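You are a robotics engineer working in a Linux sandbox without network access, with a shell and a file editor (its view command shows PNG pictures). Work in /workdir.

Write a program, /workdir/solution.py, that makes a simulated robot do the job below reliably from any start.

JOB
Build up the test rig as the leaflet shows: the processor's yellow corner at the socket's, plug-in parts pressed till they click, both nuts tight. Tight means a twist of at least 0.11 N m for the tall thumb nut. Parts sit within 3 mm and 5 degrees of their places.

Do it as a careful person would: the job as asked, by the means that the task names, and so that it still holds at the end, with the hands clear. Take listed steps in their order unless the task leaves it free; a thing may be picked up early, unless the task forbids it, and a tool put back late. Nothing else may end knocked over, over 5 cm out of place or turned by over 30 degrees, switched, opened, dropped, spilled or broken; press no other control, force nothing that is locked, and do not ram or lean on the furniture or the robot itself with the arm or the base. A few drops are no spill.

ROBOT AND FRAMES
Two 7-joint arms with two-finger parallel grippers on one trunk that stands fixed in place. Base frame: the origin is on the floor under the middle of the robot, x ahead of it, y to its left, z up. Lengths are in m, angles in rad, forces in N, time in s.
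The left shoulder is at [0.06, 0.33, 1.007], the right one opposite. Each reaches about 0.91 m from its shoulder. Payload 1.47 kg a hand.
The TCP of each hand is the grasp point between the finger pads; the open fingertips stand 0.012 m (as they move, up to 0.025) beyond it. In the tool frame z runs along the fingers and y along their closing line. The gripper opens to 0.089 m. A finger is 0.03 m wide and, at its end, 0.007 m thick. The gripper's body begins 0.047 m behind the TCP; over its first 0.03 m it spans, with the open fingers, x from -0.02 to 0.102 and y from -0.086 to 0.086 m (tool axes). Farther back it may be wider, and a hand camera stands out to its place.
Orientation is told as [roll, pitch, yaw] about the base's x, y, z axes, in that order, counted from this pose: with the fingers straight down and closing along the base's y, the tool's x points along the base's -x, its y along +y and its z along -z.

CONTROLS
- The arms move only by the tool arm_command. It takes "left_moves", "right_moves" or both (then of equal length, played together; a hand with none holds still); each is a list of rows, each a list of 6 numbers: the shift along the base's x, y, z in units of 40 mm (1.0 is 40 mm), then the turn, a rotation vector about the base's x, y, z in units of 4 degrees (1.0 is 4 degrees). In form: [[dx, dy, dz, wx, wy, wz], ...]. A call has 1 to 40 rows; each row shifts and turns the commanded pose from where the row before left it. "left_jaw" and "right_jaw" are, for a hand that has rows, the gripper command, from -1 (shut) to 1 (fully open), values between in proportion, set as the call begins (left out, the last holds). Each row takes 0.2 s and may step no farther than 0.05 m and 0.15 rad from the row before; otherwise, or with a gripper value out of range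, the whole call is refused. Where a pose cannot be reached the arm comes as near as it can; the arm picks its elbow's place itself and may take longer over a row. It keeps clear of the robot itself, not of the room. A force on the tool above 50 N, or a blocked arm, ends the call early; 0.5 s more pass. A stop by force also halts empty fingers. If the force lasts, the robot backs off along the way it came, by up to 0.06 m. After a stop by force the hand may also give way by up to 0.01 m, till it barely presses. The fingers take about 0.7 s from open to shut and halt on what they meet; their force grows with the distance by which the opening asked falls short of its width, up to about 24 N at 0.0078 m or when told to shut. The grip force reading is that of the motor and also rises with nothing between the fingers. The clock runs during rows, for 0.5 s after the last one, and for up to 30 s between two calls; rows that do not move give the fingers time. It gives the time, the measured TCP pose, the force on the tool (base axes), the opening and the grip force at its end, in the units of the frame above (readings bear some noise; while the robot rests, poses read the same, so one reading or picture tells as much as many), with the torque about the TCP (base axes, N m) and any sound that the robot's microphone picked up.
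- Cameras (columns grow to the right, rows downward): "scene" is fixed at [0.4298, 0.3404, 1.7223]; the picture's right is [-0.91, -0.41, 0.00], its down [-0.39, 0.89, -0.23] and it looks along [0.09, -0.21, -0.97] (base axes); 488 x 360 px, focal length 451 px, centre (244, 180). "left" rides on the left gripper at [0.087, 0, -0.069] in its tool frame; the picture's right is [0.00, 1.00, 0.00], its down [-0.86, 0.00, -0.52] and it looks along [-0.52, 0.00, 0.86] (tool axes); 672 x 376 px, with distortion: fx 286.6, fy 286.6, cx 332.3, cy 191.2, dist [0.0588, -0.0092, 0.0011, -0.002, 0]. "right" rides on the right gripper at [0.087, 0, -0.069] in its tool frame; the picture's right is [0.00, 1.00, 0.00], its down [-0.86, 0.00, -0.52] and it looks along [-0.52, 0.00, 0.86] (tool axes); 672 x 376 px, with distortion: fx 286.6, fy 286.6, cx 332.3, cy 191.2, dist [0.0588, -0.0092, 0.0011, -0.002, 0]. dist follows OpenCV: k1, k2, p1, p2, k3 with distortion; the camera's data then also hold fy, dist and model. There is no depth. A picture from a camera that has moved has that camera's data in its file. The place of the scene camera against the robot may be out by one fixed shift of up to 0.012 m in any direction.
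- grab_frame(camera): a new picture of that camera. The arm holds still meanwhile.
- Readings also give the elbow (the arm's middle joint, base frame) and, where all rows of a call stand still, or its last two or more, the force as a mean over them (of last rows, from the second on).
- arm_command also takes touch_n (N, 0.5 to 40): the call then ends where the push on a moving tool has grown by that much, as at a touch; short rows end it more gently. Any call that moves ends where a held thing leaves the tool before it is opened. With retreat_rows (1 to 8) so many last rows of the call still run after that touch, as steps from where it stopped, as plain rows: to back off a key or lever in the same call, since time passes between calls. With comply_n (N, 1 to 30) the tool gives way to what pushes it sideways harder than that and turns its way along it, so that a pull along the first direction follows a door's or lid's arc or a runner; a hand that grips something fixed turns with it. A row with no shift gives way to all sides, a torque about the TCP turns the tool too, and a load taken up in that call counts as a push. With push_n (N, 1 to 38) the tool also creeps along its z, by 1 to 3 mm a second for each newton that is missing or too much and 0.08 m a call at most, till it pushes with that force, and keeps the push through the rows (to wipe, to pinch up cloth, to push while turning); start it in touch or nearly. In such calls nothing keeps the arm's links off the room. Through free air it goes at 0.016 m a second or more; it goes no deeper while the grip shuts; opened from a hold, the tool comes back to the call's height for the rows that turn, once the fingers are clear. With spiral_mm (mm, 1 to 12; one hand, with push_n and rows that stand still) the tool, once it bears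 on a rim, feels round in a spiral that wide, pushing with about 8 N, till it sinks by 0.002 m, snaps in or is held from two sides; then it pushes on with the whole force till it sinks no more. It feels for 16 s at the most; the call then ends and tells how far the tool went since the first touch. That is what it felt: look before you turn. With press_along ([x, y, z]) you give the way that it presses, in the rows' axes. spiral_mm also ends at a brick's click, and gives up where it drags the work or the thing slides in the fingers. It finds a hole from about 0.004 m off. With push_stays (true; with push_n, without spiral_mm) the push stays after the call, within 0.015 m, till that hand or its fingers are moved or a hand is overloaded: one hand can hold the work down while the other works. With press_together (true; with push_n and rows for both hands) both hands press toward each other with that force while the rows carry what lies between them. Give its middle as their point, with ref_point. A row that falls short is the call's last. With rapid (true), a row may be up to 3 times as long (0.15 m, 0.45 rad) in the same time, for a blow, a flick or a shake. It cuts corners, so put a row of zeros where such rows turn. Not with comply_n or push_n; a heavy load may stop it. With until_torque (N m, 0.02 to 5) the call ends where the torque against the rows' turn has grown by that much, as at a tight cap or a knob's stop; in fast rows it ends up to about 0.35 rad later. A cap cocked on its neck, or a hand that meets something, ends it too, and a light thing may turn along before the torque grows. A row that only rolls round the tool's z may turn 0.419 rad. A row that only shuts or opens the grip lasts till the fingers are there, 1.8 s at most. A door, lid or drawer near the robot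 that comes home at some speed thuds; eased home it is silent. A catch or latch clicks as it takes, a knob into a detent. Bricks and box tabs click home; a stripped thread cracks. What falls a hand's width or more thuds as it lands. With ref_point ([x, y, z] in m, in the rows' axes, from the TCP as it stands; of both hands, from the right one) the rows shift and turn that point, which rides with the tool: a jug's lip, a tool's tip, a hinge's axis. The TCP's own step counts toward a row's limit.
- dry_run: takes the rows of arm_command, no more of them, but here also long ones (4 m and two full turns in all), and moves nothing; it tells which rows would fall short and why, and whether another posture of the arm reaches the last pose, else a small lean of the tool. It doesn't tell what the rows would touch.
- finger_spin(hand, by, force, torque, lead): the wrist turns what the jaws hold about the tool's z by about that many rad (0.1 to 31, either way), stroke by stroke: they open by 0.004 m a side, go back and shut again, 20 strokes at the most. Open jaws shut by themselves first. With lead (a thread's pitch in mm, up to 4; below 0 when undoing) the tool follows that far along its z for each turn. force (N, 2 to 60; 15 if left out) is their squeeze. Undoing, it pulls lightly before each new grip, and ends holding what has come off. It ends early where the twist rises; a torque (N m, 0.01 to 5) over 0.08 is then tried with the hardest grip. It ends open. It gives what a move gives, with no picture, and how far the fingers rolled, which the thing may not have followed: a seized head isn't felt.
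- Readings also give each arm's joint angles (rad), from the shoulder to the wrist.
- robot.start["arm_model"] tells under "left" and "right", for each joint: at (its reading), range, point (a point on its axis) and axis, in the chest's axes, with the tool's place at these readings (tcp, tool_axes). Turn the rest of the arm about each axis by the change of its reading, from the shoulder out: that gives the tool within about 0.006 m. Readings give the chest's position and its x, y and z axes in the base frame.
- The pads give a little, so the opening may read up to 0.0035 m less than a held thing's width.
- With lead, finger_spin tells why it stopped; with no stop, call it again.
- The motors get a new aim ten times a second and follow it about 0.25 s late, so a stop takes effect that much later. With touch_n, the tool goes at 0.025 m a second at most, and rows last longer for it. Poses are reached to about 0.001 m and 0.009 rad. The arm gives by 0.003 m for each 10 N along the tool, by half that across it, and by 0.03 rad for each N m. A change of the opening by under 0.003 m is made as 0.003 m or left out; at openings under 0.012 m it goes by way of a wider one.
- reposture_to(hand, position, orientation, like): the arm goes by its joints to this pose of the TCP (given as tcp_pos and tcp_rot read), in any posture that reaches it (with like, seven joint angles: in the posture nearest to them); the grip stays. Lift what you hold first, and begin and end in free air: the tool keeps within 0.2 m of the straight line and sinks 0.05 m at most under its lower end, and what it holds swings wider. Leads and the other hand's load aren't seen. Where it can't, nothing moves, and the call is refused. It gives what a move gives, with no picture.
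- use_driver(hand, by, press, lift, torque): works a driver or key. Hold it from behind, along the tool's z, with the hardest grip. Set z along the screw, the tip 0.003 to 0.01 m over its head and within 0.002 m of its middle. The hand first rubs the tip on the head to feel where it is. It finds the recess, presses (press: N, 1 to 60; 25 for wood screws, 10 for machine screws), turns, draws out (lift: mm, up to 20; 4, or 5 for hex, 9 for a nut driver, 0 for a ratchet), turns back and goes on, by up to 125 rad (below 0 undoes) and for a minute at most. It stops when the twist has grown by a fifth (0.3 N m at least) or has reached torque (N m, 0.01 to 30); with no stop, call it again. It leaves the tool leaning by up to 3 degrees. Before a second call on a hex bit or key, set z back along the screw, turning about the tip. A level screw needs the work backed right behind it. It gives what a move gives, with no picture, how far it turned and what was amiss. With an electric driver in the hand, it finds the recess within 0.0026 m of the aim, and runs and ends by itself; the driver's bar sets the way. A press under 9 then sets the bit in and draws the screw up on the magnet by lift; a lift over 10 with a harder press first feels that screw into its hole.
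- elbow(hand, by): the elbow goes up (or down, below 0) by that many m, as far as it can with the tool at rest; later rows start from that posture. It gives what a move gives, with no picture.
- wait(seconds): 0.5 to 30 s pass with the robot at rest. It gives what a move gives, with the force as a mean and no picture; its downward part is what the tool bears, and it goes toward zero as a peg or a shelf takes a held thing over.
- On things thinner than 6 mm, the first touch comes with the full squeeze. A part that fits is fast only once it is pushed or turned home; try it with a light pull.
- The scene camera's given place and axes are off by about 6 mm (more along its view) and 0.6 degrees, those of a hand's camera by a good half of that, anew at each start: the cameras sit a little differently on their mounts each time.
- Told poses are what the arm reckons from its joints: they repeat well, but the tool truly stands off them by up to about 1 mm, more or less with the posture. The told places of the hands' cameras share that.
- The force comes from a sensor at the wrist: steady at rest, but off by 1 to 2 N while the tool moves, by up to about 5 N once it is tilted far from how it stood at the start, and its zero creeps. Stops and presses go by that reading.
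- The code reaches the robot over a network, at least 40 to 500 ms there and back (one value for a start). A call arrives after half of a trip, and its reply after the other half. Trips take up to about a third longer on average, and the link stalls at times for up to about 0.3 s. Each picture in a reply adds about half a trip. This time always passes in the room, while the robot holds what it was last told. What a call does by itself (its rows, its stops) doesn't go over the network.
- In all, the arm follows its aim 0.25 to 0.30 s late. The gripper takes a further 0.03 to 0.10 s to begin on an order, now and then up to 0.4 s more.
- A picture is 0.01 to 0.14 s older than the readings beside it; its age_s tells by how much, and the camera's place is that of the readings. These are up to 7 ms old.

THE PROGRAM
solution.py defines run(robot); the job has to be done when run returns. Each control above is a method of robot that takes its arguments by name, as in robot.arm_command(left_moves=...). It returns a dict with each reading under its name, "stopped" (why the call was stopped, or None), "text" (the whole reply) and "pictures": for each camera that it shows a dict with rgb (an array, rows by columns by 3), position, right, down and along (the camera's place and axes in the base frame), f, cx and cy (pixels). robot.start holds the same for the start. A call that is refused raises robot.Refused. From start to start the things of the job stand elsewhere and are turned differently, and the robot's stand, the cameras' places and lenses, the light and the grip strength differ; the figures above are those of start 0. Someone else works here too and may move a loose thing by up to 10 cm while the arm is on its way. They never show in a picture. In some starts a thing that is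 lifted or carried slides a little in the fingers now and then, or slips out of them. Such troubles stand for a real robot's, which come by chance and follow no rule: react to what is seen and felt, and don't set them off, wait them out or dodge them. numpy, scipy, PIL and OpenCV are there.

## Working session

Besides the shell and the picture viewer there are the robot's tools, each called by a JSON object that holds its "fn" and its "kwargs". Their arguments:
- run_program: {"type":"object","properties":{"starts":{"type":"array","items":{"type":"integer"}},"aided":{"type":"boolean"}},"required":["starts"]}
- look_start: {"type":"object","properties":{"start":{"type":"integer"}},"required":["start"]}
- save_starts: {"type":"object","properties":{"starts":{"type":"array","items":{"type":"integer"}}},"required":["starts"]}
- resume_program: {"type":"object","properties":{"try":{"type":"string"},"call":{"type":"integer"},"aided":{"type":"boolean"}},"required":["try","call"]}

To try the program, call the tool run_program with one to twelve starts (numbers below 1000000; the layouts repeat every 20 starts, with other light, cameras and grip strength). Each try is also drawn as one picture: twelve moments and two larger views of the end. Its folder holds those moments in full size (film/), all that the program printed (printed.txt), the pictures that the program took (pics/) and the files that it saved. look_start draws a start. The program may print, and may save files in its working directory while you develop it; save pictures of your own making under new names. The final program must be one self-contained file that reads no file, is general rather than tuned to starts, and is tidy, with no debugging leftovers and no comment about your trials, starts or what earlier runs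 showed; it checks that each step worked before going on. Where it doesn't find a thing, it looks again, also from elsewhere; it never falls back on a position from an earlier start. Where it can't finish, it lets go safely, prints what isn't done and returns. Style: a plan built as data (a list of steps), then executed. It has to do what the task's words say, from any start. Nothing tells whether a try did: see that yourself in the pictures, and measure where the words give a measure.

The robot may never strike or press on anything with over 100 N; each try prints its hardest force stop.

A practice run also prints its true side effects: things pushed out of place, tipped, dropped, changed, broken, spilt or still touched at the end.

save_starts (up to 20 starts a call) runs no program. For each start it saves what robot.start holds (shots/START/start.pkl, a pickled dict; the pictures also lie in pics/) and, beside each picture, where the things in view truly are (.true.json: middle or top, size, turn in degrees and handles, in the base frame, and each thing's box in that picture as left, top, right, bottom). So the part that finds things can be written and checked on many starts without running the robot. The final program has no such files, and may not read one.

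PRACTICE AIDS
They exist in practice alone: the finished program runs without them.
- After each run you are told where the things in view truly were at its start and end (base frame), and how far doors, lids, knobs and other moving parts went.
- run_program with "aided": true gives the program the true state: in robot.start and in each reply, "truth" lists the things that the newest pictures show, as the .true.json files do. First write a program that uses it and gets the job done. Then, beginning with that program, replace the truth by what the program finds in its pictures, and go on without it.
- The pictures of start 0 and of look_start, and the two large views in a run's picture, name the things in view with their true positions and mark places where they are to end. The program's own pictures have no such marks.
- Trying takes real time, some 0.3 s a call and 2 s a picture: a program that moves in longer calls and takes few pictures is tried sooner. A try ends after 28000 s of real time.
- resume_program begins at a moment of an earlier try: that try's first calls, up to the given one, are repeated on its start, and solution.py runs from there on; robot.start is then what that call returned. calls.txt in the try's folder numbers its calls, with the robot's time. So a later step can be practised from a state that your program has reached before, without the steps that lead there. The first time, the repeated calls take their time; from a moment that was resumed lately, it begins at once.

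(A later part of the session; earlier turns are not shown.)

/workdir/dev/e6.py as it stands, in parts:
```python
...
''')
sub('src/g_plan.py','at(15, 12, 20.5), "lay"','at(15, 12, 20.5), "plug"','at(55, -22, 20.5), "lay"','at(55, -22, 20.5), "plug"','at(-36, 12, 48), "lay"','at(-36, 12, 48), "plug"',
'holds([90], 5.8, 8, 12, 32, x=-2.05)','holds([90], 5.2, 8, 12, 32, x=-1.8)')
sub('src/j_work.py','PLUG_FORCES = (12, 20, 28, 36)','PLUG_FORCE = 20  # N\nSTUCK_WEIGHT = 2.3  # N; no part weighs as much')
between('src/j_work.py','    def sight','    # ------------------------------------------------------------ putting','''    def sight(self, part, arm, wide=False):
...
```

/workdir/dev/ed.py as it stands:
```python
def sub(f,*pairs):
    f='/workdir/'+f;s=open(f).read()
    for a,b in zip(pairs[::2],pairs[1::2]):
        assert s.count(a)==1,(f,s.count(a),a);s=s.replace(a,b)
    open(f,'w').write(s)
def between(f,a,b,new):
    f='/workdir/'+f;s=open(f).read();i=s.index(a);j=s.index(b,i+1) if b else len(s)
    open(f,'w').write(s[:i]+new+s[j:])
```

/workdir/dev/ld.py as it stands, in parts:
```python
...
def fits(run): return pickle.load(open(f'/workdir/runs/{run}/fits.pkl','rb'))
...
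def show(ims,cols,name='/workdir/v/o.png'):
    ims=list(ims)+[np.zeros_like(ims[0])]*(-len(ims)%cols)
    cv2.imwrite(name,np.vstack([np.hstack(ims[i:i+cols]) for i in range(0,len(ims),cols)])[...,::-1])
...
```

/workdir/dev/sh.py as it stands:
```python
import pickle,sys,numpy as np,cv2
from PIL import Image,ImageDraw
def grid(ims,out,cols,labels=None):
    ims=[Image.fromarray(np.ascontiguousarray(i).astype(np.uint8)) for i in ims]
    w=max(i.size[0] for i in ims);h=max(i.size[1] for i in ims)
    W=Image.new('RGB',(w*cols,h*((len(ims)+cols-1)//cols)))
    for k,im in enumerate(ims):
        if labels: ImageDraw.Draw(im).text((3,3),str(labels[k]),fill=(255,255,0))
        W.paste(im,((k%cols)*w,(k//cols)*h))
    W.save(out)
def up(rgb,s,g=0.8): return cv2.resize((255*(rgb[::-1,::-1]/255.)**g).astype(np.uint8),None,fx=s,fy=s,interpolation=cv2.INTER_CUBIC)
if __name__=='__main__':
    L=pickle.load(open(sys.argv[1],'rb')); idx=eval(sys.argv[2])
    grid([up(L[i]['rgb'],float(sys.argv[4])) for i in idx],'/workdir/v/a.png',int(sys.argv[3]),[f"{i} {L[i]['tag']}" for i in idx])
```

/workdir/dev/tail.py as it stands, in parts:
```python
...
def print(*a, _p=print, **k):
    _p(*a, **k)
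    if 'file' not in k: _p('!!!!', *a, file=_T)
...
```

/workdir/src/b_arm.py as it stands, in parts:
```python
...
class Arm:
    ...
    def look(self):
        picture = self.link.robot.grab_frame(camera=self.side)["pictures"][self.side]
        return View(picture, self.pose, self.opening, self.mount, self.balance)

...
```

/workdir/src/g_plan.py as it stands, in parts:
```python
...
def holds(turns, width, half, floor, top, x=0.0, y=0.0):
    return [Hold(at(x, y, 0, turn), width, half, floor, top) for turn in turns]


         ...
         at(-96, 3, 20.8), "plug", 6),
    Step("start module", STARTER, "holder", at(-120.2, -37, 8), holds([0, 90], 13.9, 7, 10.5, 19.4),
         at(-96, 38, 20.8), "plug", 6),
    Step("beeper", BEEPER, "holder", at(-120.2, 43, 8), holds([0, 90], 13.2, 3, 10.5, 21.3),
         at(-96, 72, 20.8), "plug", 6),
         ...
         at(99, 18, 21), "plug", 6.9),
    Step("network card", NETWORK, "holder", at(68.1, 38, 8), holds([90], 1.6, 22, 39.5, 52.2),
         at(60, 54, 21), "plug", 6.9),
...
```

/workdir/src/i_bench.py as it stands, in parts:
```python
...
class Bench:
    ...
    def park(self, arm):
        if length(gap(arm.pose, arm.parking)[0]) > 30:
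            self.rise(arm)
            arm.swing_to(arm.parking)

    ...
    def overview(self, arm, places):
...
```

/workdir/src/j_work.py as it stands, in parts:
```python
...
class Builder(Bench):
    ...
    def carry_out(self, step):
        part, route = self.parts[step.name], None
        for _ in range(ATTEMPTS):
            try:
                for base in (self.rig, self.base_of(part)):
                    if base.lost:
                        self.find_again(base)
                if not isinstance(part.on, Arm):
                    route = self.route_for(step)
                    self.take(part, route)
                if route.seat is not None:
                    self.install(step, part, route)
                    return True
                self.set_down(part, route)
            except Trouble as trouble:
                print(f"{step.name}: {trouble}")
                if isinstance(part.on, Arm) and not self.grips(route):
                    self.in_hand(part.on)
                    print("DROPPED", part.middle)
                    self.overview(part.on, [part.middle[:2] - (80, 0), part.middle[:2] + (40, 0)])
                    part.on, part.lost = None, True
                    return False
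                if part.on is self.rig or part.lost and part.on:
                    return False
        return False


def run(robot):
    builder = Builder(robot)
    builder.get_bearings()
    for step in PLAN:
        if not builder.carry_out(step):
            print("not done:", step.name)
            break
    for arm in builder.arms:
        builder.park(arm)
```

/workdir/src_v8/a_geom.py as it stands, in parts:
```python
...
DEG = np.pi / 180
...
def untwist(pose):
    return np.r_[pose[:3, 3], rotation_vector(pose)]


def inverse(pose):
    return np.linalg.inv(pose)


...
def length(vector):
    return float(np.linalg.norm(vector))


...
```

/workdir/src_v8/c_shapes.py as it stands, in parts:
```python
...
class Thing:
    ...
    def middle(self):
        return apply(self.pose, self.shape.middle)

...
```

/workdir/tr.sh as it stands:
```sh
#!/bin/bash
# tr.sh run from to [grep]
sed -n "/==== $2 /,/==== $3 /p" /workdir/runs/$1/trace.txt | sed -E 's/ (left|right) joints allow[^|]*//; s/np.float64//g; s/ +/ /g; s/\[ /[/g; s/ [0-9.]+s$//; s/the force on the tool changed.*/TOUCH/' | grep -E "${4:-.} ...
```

View /workdir/runs/009_start1/film.png

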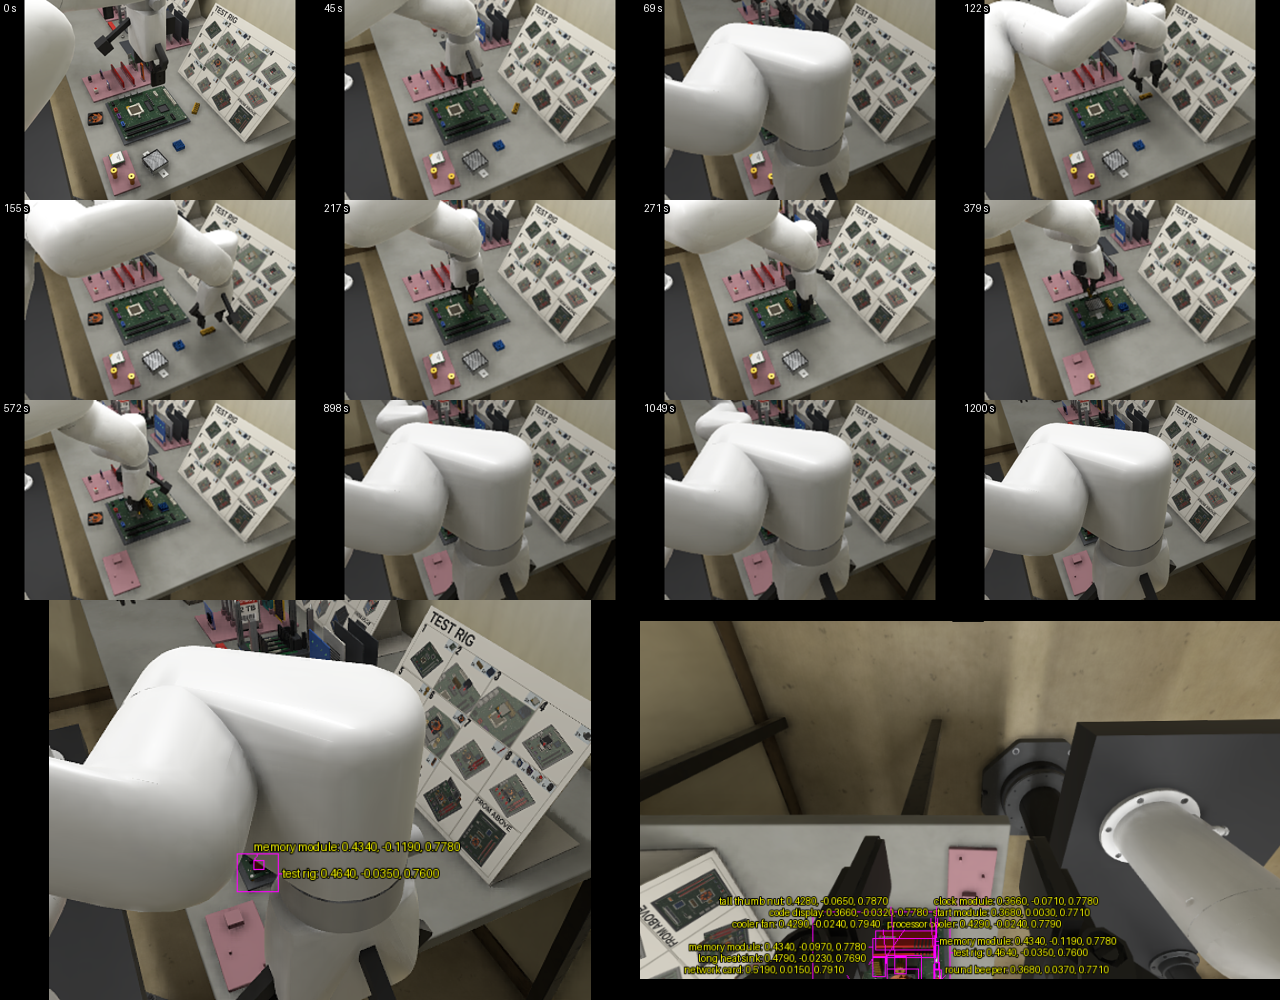

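```bash
cd /workdir && ./tr.sh 009_start8 14 15 '.' 150 | grep -v fit# | sed -n '8,28p'; cd dev; cat > x.py <<'E'
from ld import *
import os,re
def pics(run,a,b):
    t=open(f'/workdir/runs/{run}/trace.txt').read();t=t[t.index(f'==== {a} '):];t=t[:t.index(f'==== {b} ')] if f'==== {b} ' in t else t
    return [cv2.imread(f'/workdir/runs/{run}/p{n}.png')[...,::-1] for n in re.findall(r'^(\d+) pic',t,re.M)]
A=pics('009_start8',14,15);B=pics('009_start7',14,15);C=pics('009_start3',14,15)
c=lambda im:cv2.resize(np.uint8(255*(im[100:376,230:430]/255)**0.7),None,fx=1.5,fy=1.5,interpolation=cv2.INTER_CUBIC)
c2=lambda im:cv2.resize(np.uint8(255*(im[100:238,290:390]/255)**0.7),None,fx=3,fy=3,interpolation=cv2.INTER_CUBIC)
show([c(A[3]),c(A[4]),c(B[3]),c(B[4]),c2(C[-1])],5)
E
python x.py
```

```text
456 pic left ([0.491, 0.221, 0.778], -93.0, 2)
457 954s arm_ l [497.7 226.5 836.4] F [-0.3 0.3 0.3] w 15.2 
458 pic left ([0.491, 0.221, 0.778], -93.0, 2)
459 956s arm_ l {'touch_n': 3.0} [497.9 225.9 810.7] F [-0.2 0.4 0.7] w 15.2 stopped in row 6 (left hand): TOUCH
460 958s arm_ l {'left_jaw': -1.0} [497.9 225.8 811.6] F [-0.8 0.7 3. ] w 1.5 
 * closed [-0.05 0.04 0.76] [0.02 0.1 -0.05] [-0.6 0.3 2.3] [-0.06 0. 0.01]
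461 959s arm_ l [498.4 225.8 820.7] F [0.1 0.3 0.2] w 1.5 
 * lifted [0.3 -0.1 -0.5]
462 961s arm_ l [498.5 226. 914.6] F [-0.1 0.4 0.1] w 1.5 
463 963s repo l [478.4 25.4 914.6] F [-0.1 0.3 -0.1] w 1.5 
464 pic left ([0.474, 0.02, 0.872], -89.0, 0)
465 967s arm_ l [478.2 22.4 856.9] F [-0.2 0.3 -0.1] w 1.5 
466 pic left ([0.473, 0.017, 0.814], -89.0, 0)
467 969s arm_ l [478.2 23.3 840.7] F [0.1 0.4 0.2] w 1.5 
468 pic left ([0.473, 0.018, 0.798], -89.0, 0)
469 971s arm_ l {'touch_n': 3.0} [478.3 23.1 835.6] F [-0.2 0.4 0. ] w 1.5 
470 972s arm_ l [478.2 23.2 835.5] F [-0.2 0.4 0.3] w 1.5 
471 973s arm_ l [478.5 23.8 835.3] F [-0.4 -0.3 0. ] w 1.5 
472 974s arm_ l [478.5 23.4 835.3] F [-0.3 -0.8 0.1] w 1.5 
473 975s arm_ l [478.5 23.4 835.3] F [-0.4 -0.9 0.3] w 1.5 
 * aimed [0.36 -0.59 11.2 ]
```

View /workdir/v/o.png

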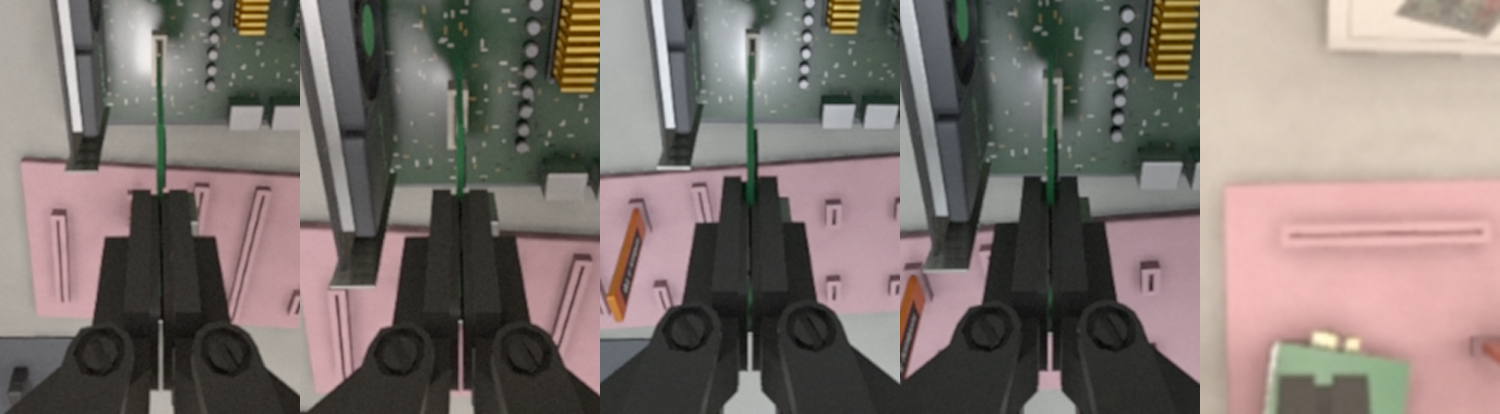

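```bash
cd /workdir && for r in 1 3 7 8; do ./tr.sh 009_start$r 0 99 "====|spiral_mm|\* aimed|closed" 330 | grep -B3 spiral_mm | grep -v '^--' | sed -E 's/\(call.*//; s/.*spiral_mm.*since the first touch:/went/; s/stopped in row [0-9]+ \((left|right) hand\)//; s/closed (\[[^]]*\]).*/closed \1/' | tr '\n' ' ' | sed 's/====/\n/g' | cut -c1-230; done; grep -h "arm_.*spiral_mm" runs/009_start1/trace.txt | head -2 | cut -c1-100; grep -A1 -h "spiral_mm" runs/009_start[13]/trace.txt | sed -E 's/.*\| stopped/stopped/' | grep stopped | cut -c1-200 | sed -E 's/row [0-9]+//' | sort | uniq -c
```

```text
 5 second thumb nut   * closed [0.13 0.33 0.09]  * aimed [0.71 0.15 12.34] went [-0.0006, -0.0005, -0.0004] | : it sank and bears again, or is held from two sides; the commanded pose is now the measured one 
 6 fan   * closed [0.05 -0.19 0.25]  * aimed [0.32 0.38 7.07] went [-0.0004, -0.001, 0.0005] | : it sank and bears again, or is held from two sides; the commanded pose is now the measured one 
 9 clock module   * closed [-0.66 -0.24 0.96]  * aimed [0.29 0.32 10.32] went [-0.0007, 0.0007, -0.0018] | : it sank and bears again, or is held from two sides; the commanded pose is now the measured one 
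 11 start module   * closed [0.23 0.06 -0.08]  * aimed [-0.33 -0.08 10.43] went [-0.0002, 0.0004, -0.0056] | heard: snap | : it sank and bears again, or is held from two sides; the commanded pose is now the measured one 

 1 square heat sink   * closed [0.27 0.02 0.26]  * aimed [0.33 0.17 6.29] went [-0.0005, 0.0006, 0.0003] | : it sank and bears again, or is held from two sides; the commanded pose is now the measured one 
 6 fan   * closed [0.27 -0.46 0. ]  * aimed [-0.04 -0.29 7.22] went [0.0001, 0.001, 0.0001] | : it sank and bears again, or is held from two sides; the commanded pose is now the measured one 
 9 clock module   * closed [0.35 -0.31 0.19]  * aimed [0.28 -0.34 10.17] went [-0.0004, 0.0002, -0.0053] | heard: snap | : it sank and bears again, or is held from two sides; the commanded pose is now the measured one 
 11 start module   * closed [0.08 -0.26 0.45]  * aimed [0.26 0.16 9.33] went [-0.0007, 0.0002, -0.0056] | heard: snap | : it sank and bears again, or is held from two sides; the commanded pose is now the measured one 
 * closed [-0.25 -0.72 0.52]  * closed [-0.49 0.35 -0.25]  * aimed [-0.05 0.12 6.12] went [-0.0013, 0.0005, 0.0005] | : it sank and bears again, or is held from two sides; the commanded pose is now the measured one 
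 9 clock module   * closed [-0.38 0.29 -0.23]  * aimed [-0.08 0.26 10.05] went [0.0002, 0.0001, -0.0057] | heard: snap | : it sank and bears again, or is held from two sides; the commanded pose is now the measured one 
 11 start module   * closed [-0.12 0.1 0.03]  * aimed [0.28 0.22 10.02] went [-0.0007, 0.0004, -0.002] | : it sank and bears again, or is held from two sides; the commanded pose is now the measured one 
 13 graphics card   * closed [0.31 0.22 0.73]  * aimed [0.71 -0.03 11.35] went [0.0008, -0.0001, -0.0012] | heard: snap | : it sank and bears again, or is held from two sides; the commanded pose is now the measured one 

 9 clock module   * closed [0.1 0.46 0.47]  * aimed [-0.07 -0.24 9.84] went [-0.0007, 0.0006, -0.0018] | : it sank and bears again, or is held from two sides; the commanded pose is now the measured one 
 11 start module   * closed [-0.07 0.12 -0.21]  * aimed [0.3 0.27 9.65] went [-0.0004, 0.0003, -0.0057] | heard: snap | : it sank and bears again, or is held from two sides; the commanded pose is now the measured one 
 13 graphics card   * closed [0.94 0.41 0.02]  * aimed [-0.14 0.28 11.31] went [0.0002, -0.0006, -0.0011] | heard: snap | : it sank and bears again, or is held from two sides; the commanded pose is now the measured one 
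 14 network card   * closed [-0.05 0.04 0.76]  * aimed [0.36 -0.59 11.2 ] went [0.0001, -0.0001, -0.001] | heard: snap | : it sank and bears again, or is held from two sides; the commanded pose is now the measured one 
250 585s arm_ r {'push_n': 8, 'spiral_mm': 3} [427.3 -65.7 822.6] F [-0.1  0.1  0.7] w 17.9 the righ
280 780s arm_ r {'push_n': 8, 'spiral_mm': 3} [427.2 -25.6 816.8] F [0.6 0.2 0. ] w 49.9 the right t
      5 stopped in  (left hand): it sank and bears again, or is held from two sides; the commanded pose is now the measured one
      3 stopped in  (right hand): it sank and bears again, or is held from two sides; the commanded pose is now the measured one
```

```bash
cd /workdir/dev && cat > x.py <<'E'
from ld import *
from collections import defaultdict
R=defaultdict(list)
for run in ('009_start1','009_start3','009_start7','009_start8'):
    for f in fits(run):
        if f['who']=='install':
            n=f['things'][0][0];P=f['things'][0][2];d=untwist(inverse(P)@f['motion']@P)
            rig=[o for o in f['others'] if o[0]=='rig'][0][2]
            R[n].append(np.r_[(inverse(rig)@f['motion']@P)[:3,3]-(inverse(rig)@P)[:3,3],length(d[3:5])/DEG])
for n in R: print(n[:12].ljust(12),*[str(np.round(r,1)) for r in R[n]])
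E
python x.py; cd ..; grep -h "install" runs/009_start[17]/trace.txt | sed -E 's/.*install//; s/ n[0-9]+ .*//' | tr '\n' ' '
```

```text
long heat si [-0.1  1.1  0.4  0.9] [-0.2  1.2  0.4  1. ] [-0.2  1.   0.3  0.8] [-0.2  1.4  0.9  1.4]
square heat  [-0.3 -0.  -1.3  0.2] [-0.4  0.  -1.4  0.3] [ 0.1 -0.1 -0.7  0.8] [-0.3  0.  -1.2  0.4]
processor    [-0.2  0.2 -0.2  1.1] [-0.2 -0.4  0.3  1.4] [ 0.2 -0.   0.5  1.6] [ 0.  -0.1  0.2  1.4]
cooler       [ 0.4 -0.3  0.3  0.2] [0.7 0.4 0.3 0.3] [-0.1 -0.5  0.8  0.5] [0.7 0.6 0.6 0.7]
first thumb  [-0.6 -0.5 -1.9  0.7] [ 0.3  0.3 -1.2  0.6] [ 0.2  0.  -1.2  1. ] [-0.7  0.6 -1.2  0.5]
second thumb [-0.4  0.7 -1.9  0.6] [ 0.1  0.  -0.9  0.8] [-0.5  1.3 -1.8  0.9] [ 0.   0.2 -0.2  0.4]
fan          [ 0.5 -0.5 -0.4  0.3] [ 0.6  0.2 -0.5  0.3] [-0.2  0.1 -0.1  0.4] [ 0.7  0.  -0.7  0. ]
first memory [-0.5  0.1 -0.2  0.3] [-0.2  0.4 -0.3  0.6] [-0.4  0.2 -0.5  0.4] [-0.1  0.3 -0.   0.6]
second memor [-0.   0.3  0.3  0.5] [-0.   0.5 -0.2  0.7] [-0.3 -0.  -0.4  0.3] [-0.1 -0.2 -0.2  0.3]
clock module [0.5 0.4 0.6 1.9] [0.9 0.5 0.4 1.7] [0.3 0.4 0.1 0.6] [-0.4  0.3  0.1  0. ]
code display [ 0.1 -0.   0.6  1.1] [ 0.6 -0.6  0.6  2.4] [1.3 0.2 0.7 3.1] [-0.5 -0.1 -1.   0.7]
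start module [-0.2 -0.3 -0.   0.4] [-0.1 -0.1  0.2  2.5] [ 0.1  0.1 -0.3  1.4] [-0.2 -0.1 -0.5  0.5]
beeper       [ 0.1  0.5 -0.6  1.2] [-1.  -0.4  0.7  3.1] [ 0.3  0.1 -1.1  0.9] [ 0.4  0.5 -1.1  1. ]
graphics car [-0.8 -1.5  2.1  1.7] [-0.2 -0.9  1.4  1. ] [0.2 0.1 0.8 0.3] [-0.3 -0.6  1.3  0.3]
network card [-0.1  0.1 -0.2  0.2] [-0.1 -0.2 -0.3  0.5] [ 0.1 -0.7 -0.2  1.6]
flash drive  [ 1.6 -0.1  0.4  1.2] [-1.  -0.1 -0.8  1. ] [1.1 0.4 0.1 1. ]
 long heat sink q0.96  square heat sink q0.78  processor q0.89  cooler q0.76  first thumb nut q0.90  second thumb nut q0.89  fan q0.87  first memory module q0.99  second memory module q0.97  clock module q0.64  code display q0.82  start module q0.90  beeper q0.95  graphics card q0.71  network card q0.68  flash drive q0.84  long heat sink q0.97  square heat sink q0.71  processor q0.88  cooler q0.80  first thumb nut q0.89  second thumb nut q0.89  fan q0.88  first memory module q0.96  second memory module q0.95  clock module q0.74  code display q0.80  start module q0.88  beeper q0.96  graphics card q0.73  network card q0.72  flash drive q0.77 
```

```bash
cd /workdir/dev && cat > e7.py <<'E'
from ed import *
sub('src/g_plan.py','holds([90], 1.6, 22, 39.5, 52.2)','holds([90], 2.7, 12, 20, 50, x=-0.55, y=-10)',
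'holds([0, 90], 13.9, 7, 10.5, 19.4)','holds([0, 90], 13.9, 7, 9.5, 19.4)','holds([0, 90], 13.2, 3, 10.5, 21.3)','holds([0, 90], 13.2, 3, 9.5, 21.3)')
sub('src/j_work.py','''    for arm in builder.arms:
        builder.park(arm)''','''    builder.overview(builder.arms[1], [builder.rig.middle[:2]])''',
'''                    self.overview(part.on, [part.middle[:2] - (80, 0), part.middle[:2] + (40, 0)])
''','''                    self.look(part.on)
                    self.overview(part.on, [part.middle[:2] - (80, 0), part.middle[:2] + (40, 0)])
''')
E
python e7.py; cd ..; ./mk.sh; cat > sm.sh <<'E'
#!/bin/bash
# compact per-step summary: heights at touch / after pressing, plus troubles
for r in "$@"; do echo -n "$r: "; ./tr.sh $r 0 99 '====|!!!!|\* (touch|pressed|tight|wiggled)|thud|crack' 140 | sed -E 's/==== ([0-9]+) .*/|\1/; s/\* touch ([-0-9.]+) .*/t\1/; s/\* pressed ([-0-9.]+) .*/p\1/; s/\* tight /n/; s/.*(heard: [a-z, ]*).*/\1/; s/!!!! cpu.*//; s/; the comm.*//; s/([0-9]\.[0-9])[0-9]/\1/g' | tr '\n' ' ' | sed 's/  */ /g'; echo; done
E
chmod +x sm.sh; rm -f runs/00[678]*/p*.png
```

```text
1512 solution.py
```

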